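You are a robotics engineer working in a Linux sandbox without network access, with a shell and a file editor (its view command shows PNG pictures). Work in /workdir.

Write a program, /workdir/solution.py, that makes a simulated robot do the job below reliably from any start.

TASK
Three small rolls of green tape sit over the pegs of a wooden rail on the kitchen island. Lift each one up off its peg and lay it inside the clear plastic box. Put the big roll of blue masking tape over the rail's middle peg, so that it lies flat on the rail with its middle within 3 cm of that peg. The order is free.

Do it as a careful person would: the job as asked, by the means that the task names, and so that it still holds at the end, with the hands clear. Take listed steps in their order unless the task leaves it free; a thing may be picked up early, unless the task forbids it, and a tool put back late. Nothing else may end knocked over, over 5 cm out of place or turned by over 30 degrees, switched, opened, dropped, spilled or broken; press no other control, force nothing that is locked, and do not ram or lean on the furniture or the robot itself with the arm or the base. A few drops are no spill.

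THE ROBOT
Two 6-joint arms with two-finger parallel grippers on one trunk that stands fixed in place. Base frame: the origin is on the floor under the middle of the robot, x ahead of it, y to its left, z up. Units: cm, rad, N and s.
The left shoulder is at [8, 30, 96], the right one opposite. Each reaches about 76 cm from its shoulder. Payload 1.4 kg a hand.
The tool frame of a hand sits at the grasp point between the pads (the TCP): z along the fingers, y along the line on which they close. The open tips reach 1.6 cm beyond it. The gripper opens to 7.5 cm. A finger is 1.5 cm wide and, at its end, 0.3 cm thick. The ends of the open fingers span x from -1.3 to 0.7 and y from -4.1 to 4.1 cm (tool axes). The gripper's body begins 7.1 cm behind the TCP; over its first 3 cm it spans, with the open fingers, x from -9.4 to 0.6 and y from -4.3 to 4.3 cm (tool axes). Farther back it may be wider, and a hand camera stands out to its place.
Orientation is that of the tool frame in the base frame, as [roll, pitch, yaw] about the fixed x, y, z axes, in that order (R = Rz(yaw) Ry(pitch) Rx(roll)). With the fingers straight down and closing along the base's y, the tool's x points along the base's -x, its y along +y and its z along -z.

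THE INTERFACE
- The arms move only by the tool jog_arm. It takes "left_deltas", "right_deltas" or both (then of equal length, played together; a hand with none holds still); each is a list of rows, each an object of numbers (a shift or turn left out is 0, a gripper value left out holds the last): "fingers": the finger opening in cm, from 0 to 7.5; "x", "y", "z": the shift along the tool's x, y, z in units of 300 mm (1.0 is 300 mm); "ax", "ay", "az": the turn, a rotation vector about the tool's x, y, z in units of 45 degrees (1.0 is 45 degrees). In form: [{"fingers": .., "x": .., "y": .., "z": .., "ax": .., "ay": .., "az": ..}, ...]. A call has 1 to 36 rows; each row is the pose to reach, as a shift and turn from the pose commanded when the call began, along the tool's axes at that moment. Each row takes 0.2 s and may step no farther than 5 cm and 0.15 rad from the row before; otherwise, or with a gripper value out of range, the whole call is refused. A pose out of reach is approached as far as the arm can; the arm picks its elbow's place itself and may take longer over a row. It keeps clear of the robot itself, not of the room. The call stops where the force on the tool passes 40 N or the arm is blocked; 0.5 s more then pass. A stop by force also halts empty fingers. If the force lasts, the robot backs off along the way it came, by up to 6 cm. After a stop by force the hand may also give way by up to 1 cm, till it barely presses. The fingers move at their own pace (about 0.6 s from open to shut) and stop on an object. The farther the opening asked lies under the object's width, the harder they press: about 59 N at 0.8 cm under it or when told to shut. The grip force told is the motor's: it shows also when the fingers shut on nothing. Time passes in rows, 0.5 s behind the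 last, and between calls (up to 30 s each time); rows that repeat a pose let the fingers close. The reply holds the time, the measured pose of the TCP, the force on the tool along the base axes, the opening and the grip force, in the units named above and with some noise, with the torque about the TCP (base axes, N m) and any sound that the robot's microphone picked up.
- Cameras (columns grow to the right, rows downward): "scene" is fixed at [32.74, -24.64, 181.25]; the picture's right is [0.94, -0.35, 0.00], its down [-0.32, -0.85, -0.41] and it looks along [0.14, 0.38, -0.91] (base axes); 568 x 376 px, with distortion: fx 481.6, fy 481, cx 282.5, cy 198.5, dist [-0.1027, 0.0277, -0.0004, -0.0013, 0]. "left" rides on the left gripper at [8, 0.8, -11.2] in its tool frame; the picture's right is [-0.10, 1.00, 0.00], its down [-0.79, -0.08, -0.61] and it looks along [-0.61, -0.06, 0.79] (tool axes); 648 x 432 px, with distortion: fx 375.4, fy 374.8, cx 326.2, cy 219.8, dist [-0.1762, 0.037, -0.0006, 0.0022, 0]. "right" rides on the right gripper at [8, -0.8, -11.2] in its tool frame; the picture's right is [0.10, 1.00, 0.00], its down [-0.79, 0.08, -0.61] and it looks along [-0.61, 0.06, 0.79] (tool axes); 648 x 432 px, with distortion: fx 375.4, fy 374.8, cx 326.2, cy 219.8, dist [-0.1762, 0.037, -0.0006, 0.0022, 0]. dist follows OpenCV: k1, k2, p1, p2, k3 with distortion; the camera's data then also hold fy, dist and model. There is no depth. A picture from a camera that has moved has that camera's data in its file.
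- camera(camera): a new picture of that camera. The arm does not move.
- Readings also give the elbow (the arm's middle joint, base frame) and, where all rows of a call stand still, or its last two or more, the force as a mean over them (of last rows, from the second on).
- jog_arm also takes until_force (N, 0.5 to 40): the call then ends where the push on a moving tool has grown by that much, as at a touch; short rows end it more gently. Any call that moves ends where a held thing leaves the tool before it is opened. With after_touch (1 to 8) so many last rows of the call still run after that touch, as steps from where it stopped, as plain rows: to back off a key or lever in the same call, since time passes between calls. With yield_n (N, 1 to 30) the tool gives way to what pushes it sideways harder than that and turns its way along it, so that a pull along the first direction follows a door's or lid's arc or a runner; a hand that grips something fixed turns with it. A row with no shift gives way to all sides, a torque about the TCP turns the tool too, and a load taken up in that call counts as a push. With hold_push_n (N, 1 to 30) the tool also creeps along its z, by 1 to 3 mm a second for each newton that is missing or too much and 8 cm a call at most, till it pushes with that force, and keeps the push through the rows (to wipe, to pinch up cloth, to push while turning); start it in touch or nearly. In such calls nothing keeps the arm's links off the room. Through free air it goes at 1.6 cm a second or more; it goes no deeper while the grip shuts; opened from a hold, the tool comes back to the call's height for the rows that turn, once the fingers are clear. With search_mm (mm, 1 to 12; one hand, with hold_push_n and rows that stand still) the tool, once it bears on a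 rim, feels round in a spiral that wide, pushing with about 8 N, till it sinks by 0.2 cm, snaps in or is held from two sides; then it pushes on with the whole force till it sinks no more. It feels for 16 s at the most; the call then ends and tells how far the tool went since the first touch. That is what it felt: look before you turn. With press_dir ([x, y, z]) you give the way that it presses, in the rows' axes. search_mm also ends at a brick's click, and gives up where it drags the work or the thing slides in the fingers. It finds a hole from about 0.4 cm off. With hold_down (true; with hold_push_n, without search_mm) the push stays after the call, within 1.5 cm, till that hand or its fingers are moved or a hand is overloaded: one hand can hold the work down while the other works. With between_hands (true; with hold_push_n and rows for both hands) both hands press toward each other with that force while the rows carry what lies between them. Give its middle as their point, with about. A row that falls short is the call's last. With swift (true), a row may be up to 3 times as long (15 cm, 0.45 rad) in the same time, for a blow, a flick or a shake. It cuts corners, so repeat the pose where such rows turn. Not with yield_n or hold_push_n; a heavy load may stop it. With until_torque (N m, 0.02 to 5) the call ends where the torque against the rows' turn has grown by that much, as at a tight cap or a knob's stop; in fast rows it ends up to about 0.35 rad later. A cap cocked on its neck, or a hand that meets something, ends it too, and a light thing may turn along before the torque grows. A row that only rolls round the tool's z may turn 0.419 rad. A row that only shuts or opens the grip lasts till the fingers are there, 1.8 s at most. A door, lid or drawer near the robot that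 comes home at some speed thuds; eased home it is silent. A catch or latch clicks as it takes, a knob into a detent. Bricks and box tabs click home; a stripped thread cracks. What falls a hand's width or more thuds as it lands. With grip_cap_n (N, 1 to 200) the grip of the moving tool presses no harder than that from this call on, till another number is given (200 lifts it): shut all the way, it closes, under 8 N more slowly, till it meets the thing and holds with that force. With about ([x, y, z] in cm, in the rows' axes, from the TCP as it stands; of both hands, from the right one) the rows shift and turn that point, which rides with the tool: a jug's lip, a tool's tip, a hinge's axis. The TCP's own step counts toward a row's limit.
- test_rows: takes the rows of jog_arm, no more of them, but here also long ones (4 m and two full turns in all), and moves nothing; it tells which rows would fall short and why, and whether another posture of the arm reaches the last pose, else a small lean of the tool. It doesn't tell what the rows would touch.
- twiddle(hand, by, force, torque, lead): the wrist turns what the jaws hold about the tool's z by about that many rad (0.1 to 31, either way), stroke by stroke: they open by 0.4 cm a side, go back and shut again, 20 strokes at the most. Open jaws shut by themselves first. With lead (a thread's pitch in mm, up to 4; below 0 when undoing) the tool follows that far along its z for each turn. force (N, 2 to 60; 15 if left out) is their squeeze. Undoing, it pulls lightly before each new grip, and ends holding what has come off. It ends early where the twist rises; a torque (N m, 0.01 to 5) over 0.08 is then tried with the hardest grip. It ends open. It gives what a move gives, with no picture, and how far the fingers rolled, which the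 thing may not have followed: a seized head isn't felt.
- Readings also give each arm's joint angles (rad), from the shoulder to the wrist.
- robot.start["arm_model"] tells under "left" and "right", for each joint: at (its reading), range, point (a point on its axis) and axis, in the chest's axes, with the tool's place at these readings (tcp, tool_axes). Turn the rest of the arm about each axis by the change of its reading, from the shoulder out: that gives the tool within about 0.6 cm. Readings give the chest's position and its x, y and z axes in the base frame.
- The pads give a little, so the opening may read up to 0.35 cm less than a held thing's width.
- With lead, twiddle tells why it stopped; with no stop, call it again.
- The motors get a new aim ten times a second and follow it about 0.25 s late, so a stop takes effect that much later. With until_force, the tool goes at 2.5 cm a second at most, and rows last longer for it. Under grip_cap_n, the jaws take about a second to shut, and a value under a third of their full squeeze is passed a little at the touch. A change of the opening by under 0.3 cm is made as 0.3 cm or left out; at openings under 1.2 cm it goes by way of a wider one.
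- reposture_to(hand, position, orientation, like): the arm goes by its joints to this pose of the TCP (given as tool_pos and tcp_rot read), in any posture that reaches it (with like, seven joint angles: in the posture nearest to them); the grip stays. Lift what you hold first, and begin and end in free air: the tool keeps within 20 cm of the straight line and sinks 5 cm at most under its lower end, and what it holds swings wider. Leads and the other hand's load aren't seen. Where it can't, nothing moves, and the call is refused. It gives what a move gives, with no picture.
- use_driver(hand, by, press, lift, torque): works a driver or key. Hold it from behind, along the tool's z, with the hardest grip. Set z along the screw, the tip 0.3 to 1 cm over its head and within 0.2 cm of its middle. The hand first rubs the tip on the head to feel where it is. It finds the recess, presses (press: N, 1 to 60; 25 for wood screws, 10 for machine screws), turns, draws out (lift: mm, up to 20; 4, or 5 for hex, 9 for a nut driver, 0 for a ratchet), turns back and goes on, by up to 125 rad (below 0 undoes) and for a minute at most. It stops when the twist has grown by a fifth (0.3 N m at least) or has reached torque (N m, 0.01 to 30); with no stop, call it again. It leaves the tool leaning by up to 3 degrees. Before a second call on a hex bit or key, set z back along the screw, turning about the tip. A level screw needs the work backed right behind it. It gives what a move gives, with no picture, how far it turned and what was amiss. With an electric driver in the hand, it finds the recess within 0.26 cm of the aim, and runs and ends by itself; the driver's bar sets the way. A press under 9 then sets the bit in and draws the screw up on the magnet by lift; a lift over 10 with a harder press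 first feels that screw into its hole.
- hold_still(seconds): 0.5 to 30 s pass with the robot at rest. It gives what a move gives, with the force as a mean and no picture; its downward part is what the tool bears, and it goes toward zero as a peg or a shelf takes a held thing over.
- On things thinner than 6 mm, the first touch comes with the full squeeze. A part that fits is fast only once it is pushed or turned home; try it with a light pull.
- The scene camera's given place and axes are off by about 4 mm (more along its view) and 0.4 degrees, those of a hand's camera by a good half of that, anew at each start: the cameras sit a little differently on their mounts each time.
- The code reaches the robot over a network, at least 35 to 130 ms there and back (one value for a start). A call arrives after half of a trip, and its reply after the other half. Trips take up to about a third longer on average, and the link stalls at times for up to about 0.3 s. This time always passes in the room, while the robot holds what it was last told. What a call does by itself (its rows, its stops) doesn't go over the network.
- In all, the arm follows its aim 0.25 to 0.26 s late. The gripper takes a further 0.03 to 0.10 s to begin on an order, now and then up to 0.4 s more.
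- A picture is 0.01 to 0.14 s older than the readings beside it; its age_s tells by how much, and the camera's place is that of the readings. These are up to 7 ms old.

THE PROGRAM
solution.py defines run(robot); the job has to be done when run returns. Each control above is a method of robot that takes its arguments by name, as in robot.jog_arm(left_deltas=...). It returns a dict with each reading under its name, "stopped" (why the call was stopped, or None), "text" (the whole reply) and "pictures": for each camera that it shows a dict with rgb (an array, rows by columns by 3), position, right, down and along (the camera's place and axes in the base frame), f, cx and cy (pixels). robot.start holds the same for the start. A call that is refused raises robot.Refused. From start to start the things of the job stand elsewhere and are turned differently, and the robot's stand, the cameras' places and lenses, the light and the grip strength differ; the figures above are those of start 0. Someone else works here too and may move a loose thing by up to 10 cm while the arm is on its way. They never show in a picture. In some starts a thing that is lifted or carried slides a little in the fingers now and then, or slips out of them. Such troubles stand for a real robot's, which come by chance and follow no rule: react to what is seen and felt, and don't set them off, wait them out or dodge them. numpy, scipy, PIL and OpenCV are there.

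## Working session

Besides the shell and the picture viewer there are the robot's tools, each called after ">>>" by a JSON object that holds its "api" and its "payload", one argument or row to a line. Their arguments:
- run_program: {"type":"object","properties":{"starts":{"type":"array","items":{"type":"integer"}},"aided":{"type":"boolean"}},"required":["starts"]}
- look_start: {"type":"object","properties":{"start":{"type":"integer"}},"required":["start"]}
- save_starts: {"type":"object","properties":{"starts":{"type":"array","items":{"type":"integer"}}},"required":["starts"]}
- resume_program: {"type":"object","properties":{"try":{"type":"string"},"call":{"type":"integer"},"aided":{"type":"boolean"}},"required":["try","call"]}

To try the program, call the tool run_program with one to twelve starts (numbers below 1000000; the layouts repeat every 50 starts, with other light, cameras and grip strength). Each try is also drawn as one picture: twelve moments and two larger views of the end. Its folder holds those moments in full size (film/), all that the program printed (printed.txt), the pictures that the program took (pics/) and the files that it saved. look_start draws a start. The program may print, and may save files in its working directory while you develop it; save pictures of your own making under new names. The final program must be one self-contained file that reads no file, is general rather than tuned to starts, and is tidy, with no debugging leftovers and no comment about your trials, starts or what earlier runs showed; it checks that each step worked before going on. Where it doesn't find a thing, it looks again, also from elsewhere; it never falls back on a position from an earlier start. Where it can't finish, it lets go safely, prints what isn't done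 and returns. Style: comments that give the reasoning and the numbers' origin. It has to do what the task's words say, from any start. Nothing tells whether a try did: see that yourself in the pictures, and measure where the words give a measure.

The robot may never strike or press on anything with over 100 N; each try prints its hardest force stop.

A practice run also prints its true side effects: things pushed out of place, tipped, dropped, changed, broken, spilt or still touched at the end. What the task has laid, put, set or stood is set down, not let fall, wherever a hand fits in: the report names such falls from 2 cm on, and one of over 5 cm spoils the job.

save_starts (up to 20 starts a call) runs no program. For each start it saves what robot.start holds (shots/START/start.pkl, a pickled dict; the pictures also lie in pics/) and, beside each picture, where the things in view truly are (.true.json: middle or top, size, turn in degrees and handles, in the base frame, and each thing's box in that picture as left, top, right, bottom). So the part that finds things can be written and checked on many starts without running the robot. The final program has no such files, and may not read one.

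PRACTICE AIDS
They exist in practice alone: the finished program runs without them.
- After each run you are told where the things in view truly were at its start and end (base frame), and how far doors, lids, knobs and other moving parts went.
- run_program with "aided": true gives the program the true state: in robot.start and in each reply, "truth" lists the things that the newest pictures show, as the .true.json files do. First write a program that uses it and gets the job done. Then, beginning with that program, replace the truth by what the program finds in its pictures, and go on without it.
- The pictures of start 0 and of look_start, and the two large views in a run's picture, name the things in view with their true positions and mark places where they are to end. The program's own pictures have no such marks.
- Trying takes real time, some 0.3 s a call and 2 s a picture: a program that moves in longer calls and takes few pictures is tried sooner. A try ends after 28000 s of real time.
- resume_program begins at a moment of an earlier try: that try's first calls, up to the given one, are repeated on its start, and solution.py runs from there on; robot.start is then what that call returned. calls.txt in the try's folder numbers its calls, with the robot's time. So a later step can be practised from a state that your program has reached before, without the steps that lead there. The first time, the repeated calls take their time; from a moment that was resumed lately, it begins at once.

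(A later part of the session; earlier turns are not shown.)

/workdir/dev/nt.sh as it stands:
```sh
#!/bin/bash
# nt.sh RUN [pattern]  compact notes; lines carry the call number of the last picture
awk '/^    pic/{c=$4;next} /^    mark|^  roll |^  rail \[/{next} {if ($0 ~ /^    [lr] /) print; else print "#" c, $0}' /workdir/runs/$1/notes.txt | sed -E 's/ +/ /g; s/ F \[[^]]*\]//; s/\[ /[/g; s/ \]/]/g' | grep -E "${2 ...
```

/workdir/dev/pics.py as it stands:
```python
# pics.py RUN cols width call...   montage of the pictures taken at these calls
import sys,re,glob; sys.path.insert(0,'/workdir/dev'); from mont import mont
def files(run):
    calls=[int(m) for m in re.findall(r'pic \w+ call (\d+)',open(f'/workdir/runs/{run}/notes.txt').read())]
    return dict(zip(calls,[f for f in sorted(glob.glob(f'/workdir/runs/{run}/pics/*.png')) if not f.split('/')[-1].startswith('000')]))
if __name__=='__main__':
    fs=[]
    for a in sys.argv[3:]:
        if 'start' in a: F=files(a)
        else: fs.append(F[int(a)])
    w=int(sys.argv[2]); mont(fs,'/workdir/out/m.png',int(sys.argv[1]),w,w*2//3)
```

>>> {"api": "run_program", "payload": {
  "starts": [1,3,7,9,12,18,19,39],
  "aided": true
}}

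```text
start 1: the program ran to its end; ended at 364 s after 209 calls; force stops 0; side effects: none; picture: runs/016_start1/film.png
truly, at the start (base frame, cm): insulating tape middle [62.0, 11.5, 93.5], turned -90.0 degrees; food box top [53.4, -17.6, 89.2], turned -1.0 degrees; insulating tape middle [62.0, -4.5, 93.5], turned -90.0 degrees; insulating tape middle [62.0, 3.5, 93.5], turned -90.0 degrees; masking tape roll middle [44.7, 3.8, 90.6], turned 51.0 degrees; dowelled rail middle [62.0, 3.5, 90.7], turned -90.0 degrees; food box middle [53.4, -17.6, 91.8], turned -1.0 degrees; soft-face mallet middle [50.5, -33.0, 90.6], turned 0.0 degrees; dowel 1 middle [62.0, 11.5, 93.8], slid to 0.0 (shut -0.1, open 1.5); dowel 3 middle [62.0, -4.5, 93.8], slid to 0.0 (shut -0.1, open 1.5); dowel 2 middle [62.0, 3.5, 93.8], slid to 0.0 (shut -0.1, open 1.5)
truly, at the end (base frame, cm): insulating tape middle [57.2, -17.1, 90.1], turned -52.0 degrees; food box top [53.4, -16.9, 89.2], turned 0.0 degrees; insulating tape middle [53.9, -16.7, 92.0], turned -103.0 degrees; insulating tape middle [50.0, -17.1, 90.1], turned 172.0 degrees; masking tape roll middle [61.8, 3.0, 94.4], turned 50.0 degrees; dowelled rail middle [62.0, 3.5, 90.7], turned -90.0 degrees; soft-face mallet middle [50.5, -33.0, 90.6], turned 0.0 degrees; food box middle [53.4, -16.9, 91.8], turned 0.0 degrees
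truly, parts that move: dowel 1 slides from -1 (shut) to 15 (open) mm: 0 at the start, 0 to 0 on the way, 0 at the end; dowel 3 slides from -1 (shut) to 15 (open) mm: 0 at the start, 0 to 0 on the way, 0 at the end; dowel 2 slides from -1 (shut) to 15 (open) mm: 0 at the start, 0 to 0 on the way, 0 at the end
Done.

start 3: the program ran to its end; ended at 403 s after 232 calls; force stops 0; side effects: none; picture: runs/016_start3/film.png
truly, at the start (base frame, cm): insulating tape middle [62.0, 6.7, 93.5], turned -90.0 degrees; food box top [45.0, -21.6, 89.2], turned -22.0 degrees; insulating tape middle [62.0, -9.3, 93.5], turned -90.0 degrees; insulating tape middle [62.0, -1.3, 93.5], turned -90.0 degrees; masking tape roll middle [47.5, -5.9, 90.6], turned 140.0 degrees; dowelled rail middle [62.0, -1.3, 90.7], turned -90.0 degrees; food box middle [45.0, -21.6, 91.8], turned -22.0 degrees; soft-face mallet middle [50.6, -37.3, 90.6], turned -2.0 degrees; dowel 1 middle [62.0, 6.7, 93.8], slid to 0.0 (shut -0.1, open 1.5); near island cabinet top drawer middle [68.8, 14.8, 76.4], slid to 0.0 (shut 0.0, open 46.0); dowel 3 middle [62.0, -9.3, 93.8], slid to 0.0 (shut -0.1, open 1.5); dowel 2 middle [62.0, -1.3, 93.8], slid to 0.0 (shut -0.1, open 1.5)
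truly, at the end (base frame, cm): insulating tape middle [48.7, -22.6, 90.1], turned -93.0 degrees; food box top [45.2, -21.4, 89.2], turned -23.0 degrees; insulating tape middle [45.7, -21.3, 92.0], turned -67.0 degrees; insulating tape middle [41.9, -19.8, 90.1], turned -2.0 degrees; masking tape roll middle [61.2, -1.0, 94.4], turned 151.0 degrees; dowelled rail middle [62.0, -1.3, 90.7], turned -90.0 degrees; food box middle [45.2, -21.4, 91.8], turned -23.0 degrees; soft-face mallet middle [50.6, -37.3, 90.6], turned -2.0 degrees
truly, parts that move: dowel 1 slides from -1 (shut) to 15 (open) mm: 0 at the start, 0 to 0 on the way, 0 at the end; near island cabinet top drawer slides from 0 (shut) to 460 (open) mm: 0 at the start, 0 to 0 on the way, 0 at the end; dowel 3 slides from -1 (shut) to 15 (open) mm: 0 at the start, 0 to 0 on the way, 0 at the end; dowel 2 slides from -1 (shut) to 15 (open) mm: 0 at the start, 0 to 0 on the way, 0 at the end
Looking again: the green roll isn't where it was expected.
Done.

start 7: the program ran to its end; ended at 355 s after 217 calls; force stops 1, the hardest at 40 N; side effects: none; picture: runs/016_start7/film.png
truly, at the start (base frame, cm): insulating tape middle [57.0, 2.1, 93.5], turned -90.0 degrees; food box top [41.1, -26.5, 89.2], turned -22.0 degrees; insulating tape middle [57.0, -13.9, 93.5], turned -90.0 degrees; insulating tape middle [57.0, -5.9, 93.5], turned -90.0 degrees; masking tape roll middle [42.6, 8.5, 90.6], turned 65.0 degrees; dowelled rail middle [57.0, -5.9, 90.7], turned -90.0 degrees; food box middle [41.1, -26.5, 91.8], turned -22.0 degrees; soft-face mallet middle [45.5, -42.4, 90.6], turned 0.0 degrees; dowel 1 middle [57.0, 2.1, 93.8], slid to 0.0 (shut -0.1, open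 1.5)
truly, at the end (base frame, cm): insulating tape middle [37.6, -25.0, 90.1], turned -51.0 degrees; food box top [41.1, -26.5, 89.2], turned -22.0 degrees; insulating tape middle [44.4, -27.7, 90.1], turned -52.0 degrees; insulating tape middle [41.1, -26.2, 92.0], turned -71.0 degrees; masking tape roll middle [57.1, -5.5, 94.4], turned 56.0 degrees; dowelled rail middle [57.0, -5.9, 90.7], turned -90.0 degrees; food box middle [41.1, -26.5, 91.8], turned -22.0 degrees; soft-face mallet middle [45.5, -42.4, 90.6], turned 0.0 degrees
truly, parts that move: dowel 1 slides from -1 (shut) to 15 (open) mm: 0 at the start, 0 to 0 on the way, 0 at the end; dowel 2 slides from -1 (shut) to 15 (open) mm: 0 at the start, 0 to 0 on the way, 0 at the end; dowel 3 slides from -1 (shut) to 15 (open) mm: 0 at the start, 0 to 0 on the way, 0 at the end
Done.

start 9: the program ran to its end; ended at 451 s after 259 calls; force stops 0; side effects: none; picture: runs/016_start9/film.png
truly, at the start (base frame, cm): insulating tape middle [67.0, 12.4, 93.5], turned -90.0 degrees; food box top [50.7, -16.6, 89.2], turned -155.0 degrees; insulating tape middle [67.0, -3.6, 93.5], turned -90.0 degrees; insulating tape middle [67.0, 4.4, 93.5], turned -90.0 degrees; masking tape roll middle [55.8, 13.5, 90.6], turned 40.0 degrees; dowelled rail middle [67.0, 4.4, 90.7], turned -90.0 degrees; food box middle [50.7, -16.6, 91.8], turned -155.0 degrees; soft-face mallet middle [55.5, -32.1, 90.6], turned 0.0 degrees; dowel 1 middle [67.0, 12.4, 93.8], slid to 0.0 (shut -0.1, open 1.5); dowel 2 middle [67.0, 4.4, 93.8], slid to 0.0 (shut -0.1, open 1.5)
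truly, at the end (base frame, cm): insulating tape middle [54.1, -15.7, 90.1], turned -116.0 degrees; food box top [50.7, -16.9, 89.2], turned -156.0 degrees; insulating tape middle [47.3, -18.7, 90.1], turned 179.0 degrees; insulating tape middle [50.8, -17.3, 92.0], turned -92.0 degrees; masking tape roll middle [67.1, 3.8, 94.4], turned 30.0 degrees; dowelled rail middle [67.0, 4.4, 90.7], turned -90.0 degrees; food box middle [50.7, -16.9, 91.8], turned -156.0 degrees
truly, parts that move: dowel 1 slides from -1 (shut) to 15 (open) mm: 0 at the start, 0 to 0 on the way, 0 at the end; dowel 2 slides from -1 (shut) to 15 (open) mm: 0 at the start, 0 to 0 on the way, 0 at the end; dowel 3 slides from -1 (shut) to 15 (open) mm: 0 at the start, 0 to 0 on the way, 0 at the end
Looking again: the box isn't where it was expected.
Done.

start 12: the program ran to its end; ended at 377 s after 228 calls; force stops 0; side effects: none; picture: runs/016_start12/film.png
truly, at the start (base frame, cm): insulating tape middle [62.0, 4.1, 93.5], turned -90.0 degrees; food box top [46.4, -20.5, 89.2], turned 89.0 degrees; insulating tape middle [62.0, -11.9, 93.5], turned -90.0 degrees; insulating tape middle [62.0, -3.9, 93.5], turned -90.0 degrees; masking tape roll middle [44.4, 10.0, 90.6], turned -167.0 degrees; dowelled rail middle [62.0, -3.9, 90.7], turned -90.0 degrees; food box middle [46.4, -20.5, 91.8], turned 89.0 degrees; soft-face mallet middle [50.5, -40.4, 90.6], turned 0.0 degrees; dowel 3 middle [62.0, -11.9, 93.8], slid to 0.0 (shut -0.1, open 1.5); dowel 1 middle [62.0, 4.1, 93.8], slid to 0.0 (shut -0.1, open 1.5); dowel 2 middle [62.0, -3.9, 93.8], slid to 0.0 (shut -0.1, open 1.5)
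truly, at the end (base frame, cm): insulating tape middle [46.6, -24.4, 90.1], turned -137.0 degrees; food box top [46.5, -20.5, 89.2], turned 89.0 degrees; insulating tape middle [46.5, -21.0, 92.0], turned -98.0 degrees; insulating tape middle [46.8, -17.1, 90.1], turned -93.0 degrees; masking tape roll middle [61.4, -4.0, 94.4], turned -179.0 degrees; dowelled rail middle [62.0, -3.9, 90.7], turned -90.0 degrees; food box middle [46.5, -20.5, 91.8], turned 89.0 degrees; soft-face mallet middle [50.5, -40.4, 90.6], turned 0.0 degrees
truly, parts that move: dowel 3 slides from -1 (shut) to 15 (open) mm: 0 at the start, 0 to 0 on the way, 0 at the end; dowel 1 slides from -1 (shut) to 15 (open) mm: 0 at the start, 0 to 0 on the way, 0 at the end; dowel 2 slides from -1 (shut) to 15 (open) mm: 0 at the start, 0 to 0 on the way, 0 at the end
Done.

start 18: the program ran to its end; ended at 416 s after 245 calls; force stops 0; side effects: none; picture: runs/016_start18/film.png
truly, at the start (base frame, cm): insulating tape middle [62.0, 9.5, 93.5], turned -90.0 degrees; food box top [48.3, -10.7, 89.2], turned -86.0 degrees; insulating tape middle [62.0, -6.5, 93.5], turned -90.0 degrees; insulating tape middle [62.0, 1.5, 93.5], turned -90.0 degrees; masking tape roll middle [45.4, 10.1, 90.6], turned -115.0 degrees; dowelled rail middle [62.0, 1.5, 90.7], turned -90.0 degrees; food box middle [48.3, -10.7, 91.8], turned -86.0 degrees; soft-face mallet middle [50.5, -35.0, 90.6], turned 0.0 degrees; dowel 3 middle [62.0, -6.5, 93.8], slid to 0.0 (shut -0.1, open 1.5); dowel 1 middle [62.0, 9.5, 93.8], slid to 0.0 (shut -0.1, open 1.5); dowel 2 middle [62.0, 1.5, 93.8], slid to 0.0 (shut -0.1, open 1.5)
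truly, at the end (base frame, cm): insulating tape middle [48.9, -14.7, 90.1], turned -103.0 degrees; food box top [48.4, -10.8, 89.2], turned -83.0 degrees; insulating tape middle [48.7, -11.0, 92.0], turned -141.0 degrees; insulating tape middle [48.3, -7.4, 90.1], turned -69.0 degrees; masking tape roll middle [62.2, 1.5, 94.4], turned -127.0 degrees; dowelled rail middle [62.0, 1.5, 90.7], turned -90.0 degrees; soft-face mallet middle [50.5, -35.0, 90.6], turned 0.0 degrees; food box middle [48.4, -10.8, 91.8], turned -83.0 degrees
truly, parts that move: dowel 3 slides from -1 (shut) to 15 (open) mm: 0 at the start, 0 to 0 on the way, 0 at the end; dowel 1 slides from -1 (shut) to 15 (open) mm: 0 at the start, 0 to 0 on the way, 0 at the end; dowel 2 slides from -1 (shut) to 15 (open) mm: 0 at the start, 0 to 0 on the way, 0 at the end
Looking again: the box isn't where it was expected.
Done.

start 19: the program ran to its end; ended at 524 s after 235 calls; force stops 0; side effects: none; picture: runs/016_start19/film.png
truly, at the start (base frame, cm): insulating tape middle [67.0, 34.9, 93.5], turned -90.0 degrees; food box top [49.7, 11.4, 89.2], turned 108.0 degrees; insulating tape middle [67.0, 18.9, 93.5], turned -90.0 degrees; insulating tape middle [67.0, 26.9, 93.5], turned -90.0 degrees; masking tape roll middle [56.1, 38.0, 90.6], turned 97.0 degrees; dowelled rail middle [67.0, 26.9, 90.7], turned -90.0 degrees; food box middle [49.7, 11.4, 91.8], turned 108.0 degrees; soft-face mallet middle [55.5, -9.6, 90.6], turned 0.0 degrees
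truly, at the end (base frame, cm): insulating tape middle [50.8, 8.0, 90.1], turned -97.0 degrees; food box top [49.7, 11.4, 89.2], turned 108.0 degrees; insulating tape middle [67.0, 18.9, 93.5], turned -90.0 degrees; insulating tape middle [48.7, 14.9, 90.1], turned -55.0 degrees; masking tape roll middle [56.1, 38.0, 90.6], turned 97.0 degrees; dowelled rail middle [67.0, 26.9, 90.7], turned -90.0 degrees
truly, parts that move: near island cabinet top drawer slides from 0 (shut) to 460 (open) mm: 0 at the start, 0 to 0 on the way, 0 at the end; dowel 1 slides from -1 (shut) to 15 (open) mm: 0 at the start, 0 to 0 on the way, 0 at the end; dowel 2 slides from -1 (shut) to 15 (open) mm: 0 at the start, 0 to 0 on the way, 0 at the end; dowel 3 slides from -1 (shut) to 15 (open) mm: 0 at the start, 0 to 0 on the way, 0 at the end
Looking again: the box isn't where it was expected.
Looking again: no move can be made.
Looking again: no move can be made.
Looking again: no move can be made.
Looking again: no move can be made.
Looking again: no move can be made.
Looking again: no move can be made.
Looking again: no move can be made.
Looking again: no move can be made.
Looking again: no move can be made.
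Not done: a green roll isn't in the box; the blue roll isn't on the middle peg.

start 39: the program ran to its end; ended at 443 s after 247 calls; force stops 0; side effects: none; picture: runs/016_start39/film.png
truly, at the start (base frame, cm): insulating tape middle [62.0, 9.9, 93.5], turned -90.0 degrees; food box top [47.7, -18.0, 89.2], turned 145.0 degrees; insulating tape middle [62.0, -6.1, 93.5], turned -90.0 degrees; insulating tape middle [62.0, 1.9, 93.5], turned -90.0 degrees; masking tape roll middle [45.8, 1.5, 90.6], turned -137.0 degrees; dowelled rail middle [62.0, 1.9, 90.7], turned -90.0 degrees; food box middle [47.7, -18.0, 91.8], turned 145.0 degrees; soft-face mallet middle [50.5, -34.6, 90.6], turned 0.0 degrees; dowel 3 middle [62.0, -6.1, 93.8], slid to 0.0 (shut -0.1, open 1.5); dowel 1 middle [62.0, 9.9, 93.8], slid to 0.0 (shut -0.1, open 1.5); dowel 2 middle [62.0, 1.9, 93.8], slid to 0.0 (shut -0.1, open 1.5)
truly, at the end (base frame, cm): insulating tape middle [45.0, -16.6, 90.1], turned -102.0 degrees; food box top [46.5, -17.9, 89.2], turned 145.0 degrees; insulating tape middle [45.4, -17.2, 93.9], turned -21.0 degrees; insulating tape middle [45.4, -16.7, 92.0], turned -66.0 degrees; masking tape roll middle [62.3, 1.5, 94.4], turned -147.0 degrees; dowelled rail middle [62.0, 1.9, 90.7], turned -90.0 degrees; food box middle [46.5, -17.9, 91.8], turned 145.0 degrees; soft-face mallet middle [50.5, -34.6, 90.6], turned 0.0 degrees
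truly, parts that move: dowel 3 slides from -1 (shut) to 15 (open) mm: 0 at the start, 0 to 0 on the way, 0 at the end; dowel 1 slides from -1 (shut) to 15 (open) mm: 0 at the start, 0 to 0 on the way, 0 at the end; dowel 2 slides from -1 (shut) to 15 (open) mm: 0 at the start, 0 to 0 on the way, 0 at the end
Looking again: the green roll doesn't come up.
Looking again: the roll has slipped out of the fingers.
Done.
```

```bash
cd /workdir; for s in 3 9 18 19 39; do echo == $s; dev/nt.sh 016_start$s | grep -B4 TROUBLE | grep -v "^--" | cut -c1-190 | head -14; done; echo == 7; dev/nt.sh 016_start7 | grep -B5 -A4 -i "force" | cut -c1-230
```

```text
== 3
 r 10 at [49.87 1.97 99.74] lag [-0.04 0.04 0.32] gap 4.20 
 r 4 at [50.14 2.19 93.14] lag [-0.01 0.01 -1.05] gap 4.20 
 r 2 at [49.96 2.04 94.79] lag [0.08 0.16 -0.66] gap 4.20 
#104 confirm [52.4 6.6 90.2] [4.12 2.92 0.41] [0.33 0.24] 0.29
#104 TROUBLE the green roll isn't where it was expected
== 9
 r 8 at [51.76 -15.24 99.68] lag [-0.09 -0.1 0.42] gap 1.53 
#53 learn 0.67 [0.99 0.98] [-0.43 0.61 -0.99 0.86 -1.73 -3.51] [0.28 -0.15 0.15]
#53 hold [-0.01 0.01 0.02] [0. -0.] 0.82 gap 1.53
#53 box seen [0.4 0.99 -0.32] -1.68 0.67
#53 TROUBLE the box isn't where it was expected
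== 18
 l 18 at [48.96 -8.85 102.] lag [-0.07 0.17 0.66] gap 1.51 
#48 learn 0.32 [1.] [-0.58 -0.08 0.02 -0.78 -1.66 0.84] [0.71 0.22 0.21]
#48 hold [-0.14 0.14 -0.03] [-0. 0.] 1.00 gap 1.51
#48 box seen [0.38 -1.2 -0.2] -0.95 0.55
#48 TROUBLE the box isn't where it was expected
== 19
 l 13 at [46.74 9.96 100.78] lag [-0.1 0.02 0.03] gap 1.49 
#53 learn 4.14 [0.77 0.81] [-0.41 1.01 -0.73 3.02 -1.72 3.63] [1. -0.17 -0.65]
#53 hold [-0.01 -0. -0.] [-0. -0.] 1.00 gap 1.49
#53 box seen [-0.53 -0.53 -1.27] -1.87 0.49
#53 TROUBLE the box isn't where it was expected
 l 12 at [38.38 10.61 114.1] lag [-0.08 0.08 0.09] gap 7.48 
#177 learn 1.35 [0.77 0.96] [-0.79 3.18 -4.07 3.4 -0.06 3.29] [0.04 -0.26 -0.15]
#177 boxes 1.40/0.92 0.75/0.32 0.58/0.20
 l 21 at [23.84 45.9 104.03] lag [-0.15 -0.09 0.02] gap 7.48 
#177 TROUBLE no move can be made
 l 13 at [35.66 36.13 114.13] lag [-0.26 0.14 0.11] gap 7.48 
#181 learn 0.62 [1.] [-0.81 2.55 -3.43 2.57 -0.58 2.79] [-0.04 -0.42 -0.14]
#181 boxes 0.75/0.33 1.05/0.65 0.54/0.18
 l 14 at [23.88 45.78 104.27] lag [-0.12 -0.21 0.26] gap 7.48 
== 39
 r 4 at [50.39 13.69 96.57] lag [0.15 0.27 1.68] gap 1.73 
 r 2 at [50.21 13.51 95.9] lag [-0.2 -0.19 -0.25] gap 1.73 
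 r 5 at [50.28 13.48 95.96] lag [-0.13 -0.22 -0.19] gap 2.72 
 r 5 at [50.65 13.92 99.27] lag [-0.09 -0.18 -0.52] gap 2.72 
#51 TROUBLE the green roll doesn't come up
#214 grasp miss [-0.03 -0.09 -0.14]
 l 7 at [43.43 -0.9 91.45] lag [-0.1 -0.1 0.28] gap 1.22 
#214 !! stopped in row 10 (left hand): the held thing left the tool; the commanded pose is now the measured one
 l 10 at [43.35 -0.51 98.61] lag [-0.2 -0.21 -0.98] gap 0.00 stopped in row 10 (left hand): the held thing left the tool; the commanded pose is now the measured one SHORT
#219 TROUBLE the roll has slipped out of the fingers
== 7
 r 3 at [55.61 -6.16 97.8] lag [-0.01 -0.23 0.7] gap 7.50 
#134 learn 0.42 [1.] [0.67 1.02 -1.31 1.7 1.83 -0.47] [-0.79 -0.28 0.19]
#134 confirm [56.12 -5.92 93.57] [0.03 0. 0.02] [0. 0.] 0.95
 r 4 at [55.67 -6.04 95.22] lag [0.03 -0.18 0.21] gap 7.50 
#134 !! stops so far: 1, the hardest at 40 N
#134 !! stopped in row 2 (right hand): the force on the tool passed its limit at 40 N (the readings are from after the stop); the commanded pose is now the measured one
 r 2 at [55.83 -6.08 94.37] lag [0.25 -0.13 0.13] gap 7.50 stopped in row 2 (right hand): the force on the tool passed its limit at 40 N (the readings are from after the stop); the commanded pose is now the measured one SHORT
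#134 grasp miss [0.24 -0.02 -0.09]
#134 !! stops so far: 1, the hardest at 40 N
 r 7 at [55.86 -6.11 94.38] lag [0.03 -0.03 0.02] gap 6.08 
#134 !! stops so far: 1, the hardest at 40 N
```

```bash
cd /workdir; dev/nt.sh 016_start19 'TAKE|LAY|TRUTH|learn' | cut -c1-200 | awk 'NR>16' | head -40;  echo; dev/nt.sh 016_start39 'TAKE|LAY|TRUTH|lay miss|TROUB' | cut -c1-200
```

```text
#76 TRUTH insu [53.8, 26.5, 89.7] y-101 t0 | insu [67.0, 18.9, 93.5] y-90 t0 | insu [67.0, 26.9, 93.5] y-90 t0 | mask [56.1, 38.0, 90.6] y97 t0 | dowe [67.0, 26.9, 90.7] y-90 t0 |
#78 learn 0.65 [0.99 1.] [-0.1 -0.12 -0.34 1.96 -0.21 3.12] [0.9 -0.02 -0.]
#81 learn 0.42 [0.99 1.] [-0.24 0.01 -0.51 2.13 -0.25 3.34] [1.02 -0.05 -0.04]
#81 TAKE left green roll [54.47 26.29 89.8] cost 0.15 hold [-0.59 2.3 1.28] pitch 25.00 az -4.40 goal [51.56 7.94 89.2]
#85 learn 0.51 [1. 1.] [-0.11 0.09 -0.59 2.29 -0.14 3.56] [1.04 -0.11 -0.09]
#90 LAY [51.56 7.94 89.2] cost 0.10 tilt 0.00 az 4.14
#92 learn 4.17 [0.78 0.8] [-0.56 0.12 0.18 3.02 -1.91 3.22] [1.25 -0.35 -0.79]
#92 LAY [50.92 7.46 89.2] cost 0.10 tilt 0.00 az 3.32
#94 learn 2.86 [0.82 0.88] [-0.58 0.78 -0.19 2.59 -1.94 3.3] [1.12 -0.37 -1.27]
#106 TRUTH insu [50.8, 8.2, 90.1] y-96 t0 | insu [67.0, 18.9, 93.5] y-90 t0 | insu [67.0, 26.9, 93.5] y-90 t0 | mask [56.1, 38.0, 90.6] y97 t0 | dowe [67.0, 26.9, 90.7] y-90 t0 |
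#108 learn 2.63 [0.96 0.96] [-0.91 1.48 -1.74 1.79 -1. 2.74] [0.45 -0.28 -0.54]
#111 learn 4.64 [0.97 0.96] [-0.87 3.79 -3.15 2. -0.96 2.56] [0.02 -0.43 -1.83]
#111 TAKE left green roll [67.79 26.64 89.8] cost 1.58 hold [-0.69 0. 0.78] pitch 50.00 az -3.13 goal [54. 26. 88.85]
#115 learn 2.04 [0.95 0.98] [-0.59 4.15 -3.56 1.79 -0.78 3.07] [-0.13 -0.56 -2.2]
#120 LAY [54. 26. 88.85] cost 1.10 tilt 10.00 az -4.79
#122 learn 1.10 [0.98] [-0.49 3.76 -3.06 2.2 -0.46 3.11] [-0.17 -0.38 -2.36]
#135 TRUTH insu [50.8, 8.2, 90.1] y-96 t0 | insu [67.0, 18.9, 93.5] y-90 t0 | insu [53.3, 26.5, 89.7] y-92 t0 | mask [56.1, 38.0, 90.6] y97 t0 | dowe [67.0, 26.9, 90.7] y-90 t0 |
#137 learn 4.00 [0.93 0.96 0.95] [-0.71 4.64 -5.09 1.9 -0.84 2.96] [-1.03 -0.45 -1.03]
#140 learn 3.85 [0.98 0.98 0.99] [-0.71 3.48 -4.59 2.57 -0.22 3.01] [-0.42 -0.23 0.21]
#140 TAKE left green roll [53.97 26.3 89.8] cost 0.51 hold [-0.59 -2.3 1.28] pitch 25.00 az -14.43 goal [49.34 14.6 89.2]
#144 learn 0.80 [1. 1. 1.] [-0.75 3.33 -4.45 2.8 -0.25 3.] [-0.33 -0.18 0.33]
#151 LAY [49.34 14.6 89.2] cost 0.36 tilt 0.00 az 20.41
#153 learn 0.32 [1.] [-0.75 3.26 -4.38 2.71 -0.05 2.99] [-0.28 -0.12 0.31]
#153 LAY [49.36 14.29 89.2] cost 0.39 tilt 0.00 az 20.06
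#155 learn 1.07 [0.99 0.99] [-0.73 3.41 -4.39 2.44 -0.02 2.96] [-0.3 -0.38 0.38]
#171 TRUTH insu [50.8, 8.0, 90.1] y-97 t0 | insu [67.0, 18.9, 93.5] y-90 t0 | insu [48.7, 14.9, 90.1] y-55 t0 | mask [56.1, 38.0, 90.6] y97 t0 | dowe [67.0, 26.9, 90.7] y-90 t0 | food [49.7, 11.4, 91.
#173 learn 0.66 [0.99] [-0.7 3.24 -4.18 2.85 -0.46 2.94] [-0.22 -0.45 0.2]
#175 learn 0.58 [0.99] [-0.68 3.1 -4.08 2.87 -0.25 3.21] [-0.15 -0.36 0.06]
#177 learn 1.35 [0.77 0.96] [-0.79 3.18 -4.07 3.4 -0.06 3.29] [0.04 -0.26 -0.15]
#179 TRUTH insu [50.8, 8.0, 90.1] y-97 t0 | insu [67.0, 18.9, 93.5] y-90 t0 | insu [48.7, 14.9, 90.1] y-55 t0 | mask [56.1, 38.0, 90.6] y97 t0 | dowe [67.0, 26.9, 90.7] y-90 t0 | food [49.7, 11.4, 91.
#181 learn 0.62 [1.] [-0.81 2.55 -3.43 2.57 -0.58 2.79] [-0.04 -0.42 -0.14]
#183 TRUTH insu [50.8, 8.0, 90.1] y-97 t0 | insu [67.0, 18.9, 93.5] y-90 t0 | insu [48.7, 14.9, 90.1] y-55 t0 | mask [56.1, 38.0, 90.6] y97 t0 | dowe [67.0, 26.9, 90.7] y-90 t0 | food [49.7, 11.4, 91.
#185 learn 0.19 [1.] [-0.76 2.35 -3.15 2.31 -0.63 2.44] [-0.06 -0.47 -0.18]
#187 learn 0.62 [1.] [-0.74 2.1 -2.98 2.48 -0.26 3.02] [0.07 -0.41 -0.2]
#189 TRUTH insu [50.8, 8.0, 90.1] y-97 t0 | insu [67.0, 18.9, 93.5] y-90 t0 | insu [48.7, 14.9, 90.1] y-55 t0 | mask [56.1, 38.0, 90.6] y97 t0 | dowe [67.0, 26.9, 90.7] y-90 t0 | food [49.7, 11.4, 91.
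#191 learn 0.21 [1.] [-0.77 2.07 -3.01 2.5 -0.57 2.96] [0.07 -0.46 -0.18]
#193 learn 0.89 [0.99 1.] [-0.66 1.68 -2.66 2.67 -0.25 2.35] [0.22 -0.17 -0.23]
#195 learn 1.17 [0.76 0.97] [-1.06 2.46 -3.77 3.64 -0.6 2.28] [0.25 -0.18 -0.45]
#197 TRUTH insu [50.8, 8.0, 90.1] y-97 t0 | insu [67.0, 18.9, 93.5] y-90 t0 | insu [48.7, 14.9, 90.1] y-55 t0 | mask [56.1, 38.0, 90.6] y97 t0 | dowe [67.0, 26.9, 90.7] y-90 t0 | food [49.7, 11.4, 91.
#199 learn 0.72 [0.99 1.] [-0.89 1.69 -2.89 2.7 -0.56 2.56] [0.41 -0.59 -0.5]

#5 TRUTH insu [62.0, 9.9, 93.5] y-90 t0 | insu [62.0, -6.1, 93.5] y-90 t0 | insu [62.0, 1.9, 93.5] y-90 t0 | mask [45.8, 1.5, 90.6] y-137 t0 | dowe [62.0, 1.9, 90.7] y-90 t0 | food [47.7, -18.0, 91.8]
#7 TAKE left green roll [62.23 10.79 93.55] cost 1.79 hold [-0.64 0. 0.84] pitch 45.00 az -38.86 goal [52. 12. 88.85]
#16 LAY [52. 12. 88.85] cost 1.65 tilt 0.00 az -21.37
#18 lay miss [0.4 -0.06 -0.06] lag [1.42 -0.75 1.65]
#34 TRUTH insu [51.9, 10.7, 89.7] y-72 t0 | insu [62.0, -6.1, 93.5] y-90 t0 | insu [62.0, 1.9, 93.5] y-90 t0 | mask [45.8, 1.5, 90.6] y-137 t0 | dowe [62.0, 1.9, 90.7] y-90 t0 | food [47.7, -18.0, 91.
#36 TAKE right green roll [52.09 11.7 89.8] cost 1.54 hold [-0.68 2.3 1.] pitch 50.00 az 22.13 goal [50.54 -18.96 89.2]
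#51 TROUBLE the green roll doesn't come up
#55 TRUTH insu [53.0, 11.8, 89.7] y-71 t0 | insu [62.0, -6.1, 93.5] y-90 t0 | insu [62.0, 1.9, 93.5] y-90 t0 | mask [45.8, 1.5, 90.6] y-137 t0 | dowe [62.0, 1.9, 90.7] y-90 t0 | food [47.7, -18.0, 91.
#57 TAKE left green roll [53.28 12.77 89.8] cost 4.26 hold [-0.67 -2.3 1.06] pitch 45.00 az -20.03 goal [50.53 -18.97 90.2]
#68 LAY [44.85 -14.87 91.2] cost 9.64 tilt 0.00 az -59.11
#70 LAY [44.77 -15.34 91.2] cost 9.59 tilt 0.00 az -49.47
#72 lay miss [0.27 -0.15 0.8] lag [0.63 -0.69 2.13]
#83 TRUTH insu [44.8, -16.8, 90.1] y-101 t0 | insu [62.0, -6.1, 93.5] y-90 t0 | insu [62.0, 1.9, 93.5] y-90 t0 | mask [45.8, 1.5, 90.6] y-137 t0 | dowe [62.0, 1.9, 90.7] y-90 t0 | food [46.4, -18.1, 9
#85 TAKE left green roll [62.17 2.8 93.55] cost 1.54 hold [-0.69 0. 0.78] pitch 50.00 az -35.84 goal [52. 12. 88.85]
#94 LAY [52. 12. 88.85] cost 1.42 tilt 10.00 az -21.37
#96 lay miss [0.07 -0.03 -0.34] lag [-0.06 0.12 0.34]
#109 TRUTH insu [44.8, -16.8, 90.1] y-101 t0 | insu [62.0, -6.1, 93.5] y-90 t0 | insu [51.7, 11.1, 89.7] y-77 t0 | mask [45.8, 1.5, 90.6] y-137 t0 | dowe [62.0, 1.9, 90.7] y-90 t0 | food [46.4, -18.1,
#111 TAKE right green roll [51.95 12.1 89.8] cost 0.96 hold [-0.68 2.3 1.] pitch 50.00 az 32.50 goal [44.89 -15.75 91.1]
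#123 LAY [44.89 -15.75 91.1] cost 0.24 tilt 0.00 az 50.13
#125 LAY [45.18 -15.64 90.85] cost 0.38 tilt 10.00 az 40.41
#127 lay miss [0.27 -0.09 -0.03] lag [1.73 0.54 1.8]
#145 TRUTH insu [45.0, -16.6, 90.1] y-102 t0 | insu [62.0, -6.1, 93.5] y-90 t0 | insu [45.4, -16.8, 92.0] y-66 t0 | mask [45.8, 1.5, 90.6] y-137 t0 | dowe [62.0, 1.9, 90.7] y-90 t0 | food [46.4, -17.9
#147 TAKE right green roll [62.1 -5.19 93.55] cost 1.80 hold [-0.69 0. 0.78] pitch 50.00 az 3.86 goal [66. -20. 88.85]
#158 LAY [54. -6. 88.85] cost 1.64 tilt 10.00 az -3.82
#160 lay miss [0.16 0.09 -0.13] lag [0.08 0.47 0.51]
#178 TRUTH insu [45.0, -16.6, 90.1] y-102 t0 | insu [54.3, -6.6, 89.7] y-101 t0 | insu [45.4, -16.8, 92.0] y-66 t0 | mask [45.8, 1.5, 90.6] y-137 t0 | dowe [62.0, 1.9, 90.7] y-90 t0 | food [46.4, -17.
#180 TAKE right green roll [54.44 -5.62 89.8] cost 0.57 hold [-0.66 -2.3 1.11] pitch 40.00 az -13.29 goal [45.59 -16.32 91.1]
#191 LAY [45.59 -16.32 91.1] cost 0.18 tilt 0.00 az 59.06
#193 LAY [45.84 -16.44 90.89] cost 0.19 tilt 0.00 az 58.80
#195 lay miss [0.6 -0.16 1.63] lag [0.49 0.63 2.52]
#208 TRUTH insu [45.0, -16.6, 90.1] y-102 t0 | insu [45.4, -17.2, 93.9] y-21 t0 | insu [45.4, -16.7, 92.0] y-66 t0 | mask [45.8, 1.5, 90.6] y-137 t0 | dowe [62.0, 1.9, 90.7] y-90 t0 | food [46.5, -17.
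#210 TAKE left blue roll [45.97 2.49 90.65] cost 0.32 hold [-0.11 -4.15 1.04] pitch 50.00 az -34.54 goal [61.8 3. 92.6]
#219 TROUBLE the roll has slipped out of the fingers
#222 TRUTH insu [45.0, -16.6, 90.1] y-102 t0 | insu [45.4, -17.2, 93.9] y-21 t0 | insu [45.4, -16.7, 92.0] y-66 t0 | mask [45.6, 0.5, 90.6] y-142 t0 | dowe [62.0, 1.9, 90.7] y-90 t0 | food [46.5, -17.
#224 TAKE left blue roll [45.77 1.45 90.65] cost 0.32 hold [-0.11 -4.15 1.04] pitch 50.00 az -35.68 goal [61.8 3. 92.6]
#234 LAY [61.8 3. 92.6] cost 0.04 tilt 0.00 az -35.82
#236 lay miss [0.39 0.01 1.18] lag [0.33 -0.2 1.75]
#247 TRUTH insu [45.0, -16.6, 90.1] y-102 t0 | insu [45.4, -17.2, 93.9] y-21 t0 | insu [45.4, -16.7, 92.0] y-66 t0 | mask [62.3, 1.5, 94.4] y-147 t0 | dowe [62.0, 1.9, 90.7] y-90 t0 | food [46.5, -17.
```

```bash
cd /workdir; grep -A2 "pic scene" runs/016_start19/notes.txt | grep -E "scene|rail" | paste - - | cut -c1-150 | head -9; for s in 1 3 7 9 12 18 39; do grep -A2 "pic scene" runs/016_start$s/notes.txt | grep -E "rail" | sed -E 's/.*\] +[0-9.]+ ([0-9.]+) box.*/\1/' | tr '\n' ' '; echo; done; dev/nt.sh 016_start39 | sed -n '/^#36 TAKE/,/^#51 TROU/p' | cut -c1-170; grep -B3 -A2 "passed its limit" runs/016_start7/notes.txt | grep "^    r" | cut -c1-110
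```

```text
    pic scene call 5	  rail [67.8 27.3 92.6] 90.00 2.43 box [50.45 11.28 94.7 ] 108.45 0.73
    pic scene call 36	  rail [68.1 27.9 92.6] 87.50 1.27 box [50.46 11.27 94.7 ] 108.55 0.71
    pic scene call 54	  rail [66.  27.3 92.6] 115.00 1.31 box [50.47 11.26 94.7 ] 108.53 0.93
    pic scene call 76	  rail [68.1 27.9 92.6] 87.50 1.29 box [50.45 11.26 94.7 ] 108.45 0.71
    pic scene call 106	  rail [60.9 32.4 92.6] 152.50 1.41 box [50.46 11.29 94.7 ] 108.54 0.73
    pic scene call 135	  rail [61.8 22.8 92.6] 152.50 1.37 box [50.44 11.28 94.7 ] 108.25 0.73
    pic scene call 171	  rail [69.9 27.9 92.6] 90.00 1.09 box [62.43  5.33 94.7 ] 93.37 0.51
    pic scene call 179	  rail [69.9 27.9 92.6] 90.00 1.11 box [53.2  27.38 94.7 ] 169.88 0.36
    pic scene call 183	  rail [69.9 27.9 92.6] 90.00 1.09 box [62.39  5.25 94.7 ] 93.76 0.46
3.02 3.07 3.07 3.17 3.16 3.16 3.16 2.95 
2.96 3.07 3.11 3.24 3.09 3.17 3.37 3.41 2.83 
2.32 2.60 2.62 2.33 2.34 2.60 2.59 2.00 
2.98 2.81 2.76 2.77 2.69 2.72 2.69 2.75 2.78 2.41 
2.70 2.54 2.55 2.50 2.52 2.16 2.13 1.84 
2.70 2.75 2.73 2.77 2.76 2.83 2.82 2.71 2.70 2.53 
3.17 3.14 3.15 3.16 3.23 3.27 2.96 3.04 3.06 2.74 
#36 TAKE right green roll [52.09 11.7 89.8] cost 1.54 hold [-0.68 2.3 1.] pitch 50.00 az 22.13 goal [50.54 -18.96 89.2]
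 r 11 at [50.74 13.73 99.82] lag [0.3 0.07 0.55] gap 4.19 
 r 4 at [49.91 12.89 92.79] lag [-0.01 -0.22 -0.95] gap 4.19 
 r 2 at [50.76 13.85 96.05] lag [0.29 -0.16 0.73] gap 4.19 
#40 learn 2.37 [0.96 0.62] [0.65 -1.89 2.93 -4.64 1.23 1.85] [-0.99 0.87 -0.28]
#40 confirm [52.01 11.76 89.92] [0.07 -0.02 0.04] [-0.01 0.] 0.93
 r 2 at [50.49 13.59 94.33] lag [0.29 -0.15 0.66] gap 4.19 
#42 learn 0.96 [0.97 0.98] [0.59 -1.79 2.82 -4.59 1.01 1.99] [-1. 0.84 -0.31]
#42 confirm [51.99 11.78 89.84] [-0.02 0.02 -0.07] [-0.01 0.] 0.94
 r 4 at [50.31 13.52 91.89] lag [0.22 -0.12 0.31] gap 4.19 
 r 3 at [50.41 13.63 91.31] lag [0.2 -0.08 0.78] gap 4.19 
 r 2 at [50.51 13.67 90.99] lag [0.24 -0.03 0.92] gap 4.19 
#42 grasp miss [0.02 0.01 0.14]
 r 7 at [50.58 13.83 90.81] lag [0.31 0.12 0.74] gap 1.82 
#42 !! right hand out of reach, approached as far as the arm can: row 9 (row 9: the arm is stretched; short by 0.6 cm and 0.0 rad)
 r 10 at [50.74 13.96 96.9] lag [-0.13 -0.55 -1.57] gap 1.82 SHORT
#48 hold [-0.14 0.18 -0.58] [0.01 0.] 0.80 gap 1.82
 r 4 at [50.39 13.69 96.57] lag [0.15 0.27 1.68] gap 1.73 
 r 2 at [50.21 13.51 95.9] lag [-0.2 -0.19 -0.25] gap 1.73 
 r 5 at [50.28 13.48 95.96] lag [-0.13 -0.22 -0.19] gap 2.72 
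 r 5 at [50.65 13.92 99.27] lag [-0.09 -0.18 -0.52] gap 2.72 
#51 TROUBLE the green roll doesn't come up
    r 4 at [55.67 -6.04 95.22] lag [ 0.03 -0.18  0.21] F [0.9 0.9 1.6] gap 7.50  
    r 2 at [55.83 -6.08 94.37] lag [ 0.25 -0.13  0.13] F [ 0.7  0.8 -0.2] gap 7.50 stopped in row 2 (right han
```

```bash
cd /workdir; python3 dev/pics.py 3 500 016_start19 76 106 171 016_start9 53 016_start18 48 016_start19 53
```

```text
(no output)
```

View /workdir/out/m.png

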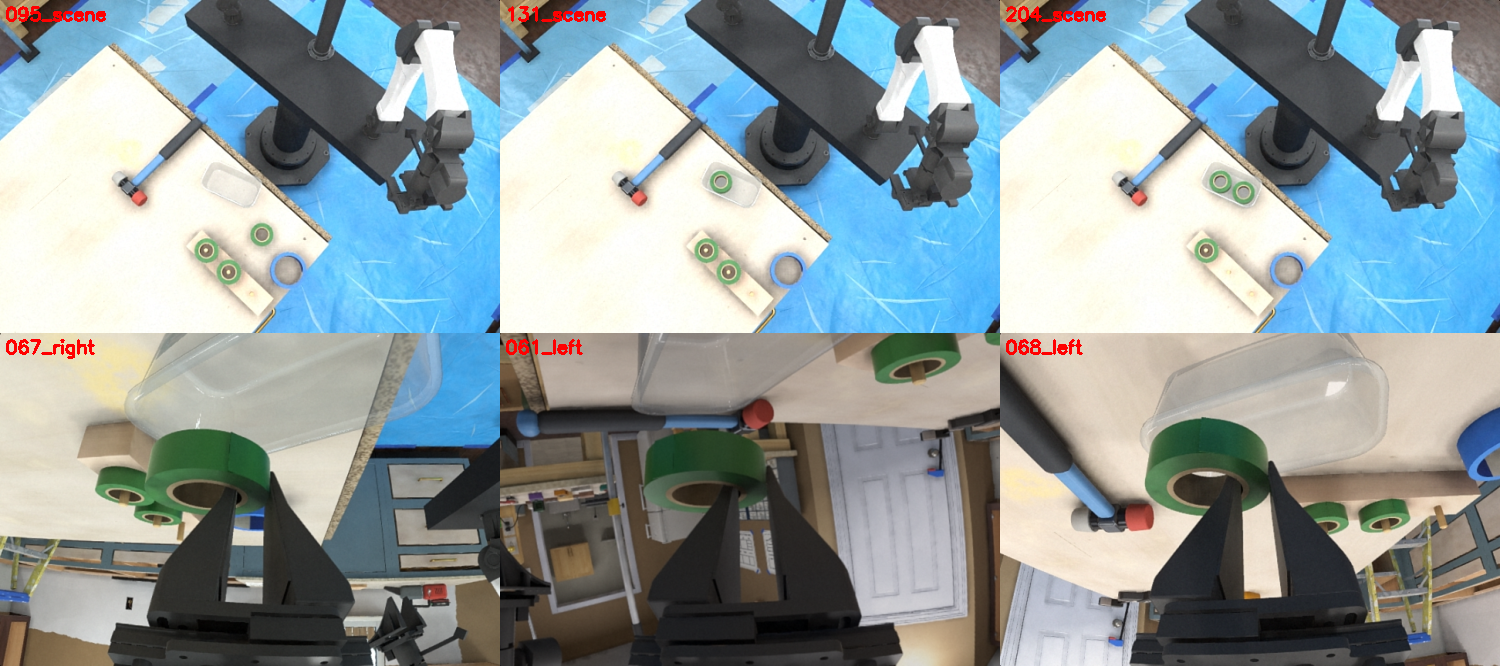

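```bash
cd /workdir; dev/nt.sh 016_start7 | grep -B12 -m1 "passed its limit" | cut -c1-170; dev/nt.sh 016_start7 | grep -A8 -m1 "grasp miss .0.24" | grep -v '!!' | cut -c1-170; grep -h "lay miss" runs/016*/notes.txt | sed -E 's/ +/ /g' | awk '{printf "%s | ", $0; if (NR%3==0) print ""}' | sed 's/lay miss//g'
```

```text
#129 boxes 1.49/0.76 1.02/0.63 0.82/0.45
#129 TRUTH insu [37.6, -25.0, 90.1] y-52 t0 | insu [44.4, -27.7, 90.1] y-52 t0 | insu [57.0, -5.9, 93.5] y-90 t0 | mask [42.6, 8.5, 90.6] y65 t0 | dowe [57.0, -5.9, 90.7]
 r 23 at [49.43 -9.32 102.57] lag [0.07 -0.14 0.58] gap 7.50 
#131 learn 0.37 [1. 1.] [0.73 1.01 -1.43 1.69 1.81 -0.41] [-0.76 -0.26 0.21]
#131 confirm [56.09 -5.92 93.55] [-0.03 0.01 0.] [-0. -0.] 1.00
#131 TAKE right green roll [56.12 -5.94 93.55] cost 0.36 hold [-0.58 0. 0.89] pitch 40.00 az 25.65 goal [46. -6. 88.85]
 r 10 at [55.53 -6.34 99.99] lag [-0.05 -0.18 0.85] gap 7.50 
 r 3 at [55.61 -6.16 97.8] lag [-0.01 -0.23 0.7] gap 7.50 
#134 learn 0.42 [1.] [0.67 1.02 -1.31 1.7 1.83 -0.47] [-0.79 -0.28 0.19]
#134 confirm [56.12 -5.92 93.57] [0.03 0. 0.02] [0. 0.] 0.95
 r 4 at [55.67 -6.04 95.22] lag [0.03 -0.18 0.21] gap 7.50 
#134 !! stops so far: 1, the hardest at 40 N
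#134 !! stopped in row 2 (right hand): the force on the tool passed its limit at 40 N (the readings are from after the stop); the commanded pose is now the measured one
#134 grasp miss [0.24 -0.02 -0.09]
 r 7 at [55.86 -6.11 94.38] lag [0.03 -0.03 0.02] gap 6.08 
 r 6 at [55.58 -6.26 99.05] lag [-0.19 0. -0.] gap 6.08 
#139 hold [-0.23 -0.02 0.14] [-0. 0.] 1.00 gap 6.08
#139 LAY [46. -6. 88.85] cost 0.32 tilt 0.00 az 40.97
 r 10 at [45.63 -6.52 99.54] lag [-0.09 -0.3 0.53] gap 6.08 
  [ 0.18 -0.09 0.1 ] lag [ 0.99 -0.68 1.64] |   [ 0.24 -0.17 -0.02] lag [0.63 0.21 1.76] |   [ 0.03 0. -0.17] lag [ 0.04 -0.27 0.68] | 
  [ 0.01 0.06 -0.05] lag [ 0.05 -0.07 1.66] |   [ 0.03 0. -0.28] lag [-0.17 -0.02 0.36] |   [ 0.12 -0.12 0.12] lag [0.45 0.06 1.97] | 
  [ 0.43 -0.02 -0.25] lag [-0.14 -0.13 -1.05] |   [ 0.41 -0.08 0.11] lag [ 1.05 -1.11 1.95] |   [0.3 0. 0.09] lag [0.17 0.03 1.96] | 
  [ 0.28 -0.06 -0.01] lag [ 0.82 -0.94 1.85] |   [ 0.14 0. -0.15] lag [0.53 0.14 1.67] |   [0.46 0.2 0.04] lag [1.29 1.14 1.95] | 
  [0.1 0.03 0.03] lag [0.37 0.22 1.73] |   [ 0.14 -0.02 -0.13] lag [0.45 0.56 1.11] |   [0.4 0.02 0.11] lag [ 1.04 -0.18 1.86] | 
  [0.19 0.01 0.12] lag [ 0.45 -0. 1.7 ] |   [0.39 0.05 0.76] lag [ 0.37 -0.19 1.81] |   [ 0.34 -0.19 -0.15] lag [ 0.02 -0.03 0.51] | 
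  [ 0.19 0.12 -0. ] lag [0.63 0.4 1.82] |   [ 0.28 -0.05 -0.02] lag [ 1.45 -0.03 1.85] |   [ 0.25 0.03 -0.06] lag [0.62 0.27 1.87] | 
  [0.27 0.1 0.3 ] lag [ 0.36 -0.06 2.19] |   [0.56 0.17 0.32] lag [ 1.04 -0.11 1.71] |   [ 0.1 0.01 -0.14] lag [0.62 0.09 1.71] | 
  [ 0.06 -0.02 -0.27] lag [ 0.02 -0.01 -0.33] |   [ 0.14 0.08 -0.24] lag [-0.07 -0.03 0.42] |   [ 0.12 -0.02 -0.01] lag [ 0.33 -0.27 1.68] | 
  [ 0.38 -0.04 0.02] lag [ 1.26 -0.73 1.87] |   [ 0.37 -0.21 -0.06] lag [2.06 0.17 1.75] |   [ 0.39 -0.02 -0.1 ] lag [ 0.36 -0.27 0.78] | 
  [ 0.12 -0.03 -0.13] lag [0.13 0.49 1.7 ] |   [0.45 0.11 0.03] lag [0.84 0.84 1.7 ] |   [ 0.33 -0.19 0.05] lag [1.42 0.25 1.79] | 
  [ 0.17 -0.03 0.01] lag [0.15 0.19 1.88] |   [ 0.4 -0.06 -0.06] lag [ 1.42 -0.75 1.65] |   [ 0.27 -0.15 0.8 ] lag [ 0.63 -0.69 2.13] | 
  [ 0.07 -0.03 -0.34] lag [-0.06 0.12 0.34] |   [ 0.27 -0.09 -0.03] lag [1.73 0.54 1.8 ] |   [ 0.16 0.09 -0.13] lag [0.08 0.47 0.51] | 
  [ 0.6 -0.16 1.63] lag [0.49 0.63 2.52] |   [0.39 0.01 1.18] lag [ 0.33 -0.2 1.75] |   [ 0.31 -0.05 -0.02] lag [ 0.54 -0.84 1.84] | 
  [ 0.08 -0.08 -0.15] lag [0.67 0.15 1.67] |   [ 0.41 -0.06 0.07] lag [0.87 0.45 1.62] |   [ 0.04 -0.08 -0.15] lag [ 0.4 -0.05 1.74] | 
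  [ 0.38 -0.02 0.01] lag [1.32 0.79 1.76] |   [ 0.27 -0.14 0.02] lag [1.11 0.07 1.8 ] |   [ 0.07 -0.09 -0.16] lag [-0.4 -0.03 -0.21] | 
  [ 0.14 -0.01 0.07] lag [ 0.28 -0.4 1.62] |   [ 0.12 -0.07 0.12] lag [0.19 0.12 1.84] |   [0.1 0.15 0.07] lag [0.92 0.18 1.82] | 
  [0.36 0.2 0.18] lag [0.9 0.54 2.01] |   [ 0. 0.03 -0.18] lag [-0.09 0.1 1.28] |   [ 0.18 0.01 -0.07] lag [ 1.21 -0.85 1.78] | 
  [ 0.1 -0.13 -0.07] lag [0.54 0.16 1.76] |   [ 0.08 -0.13 -0.3 ] lag [-0.17 0.28 -1.62] | 
```

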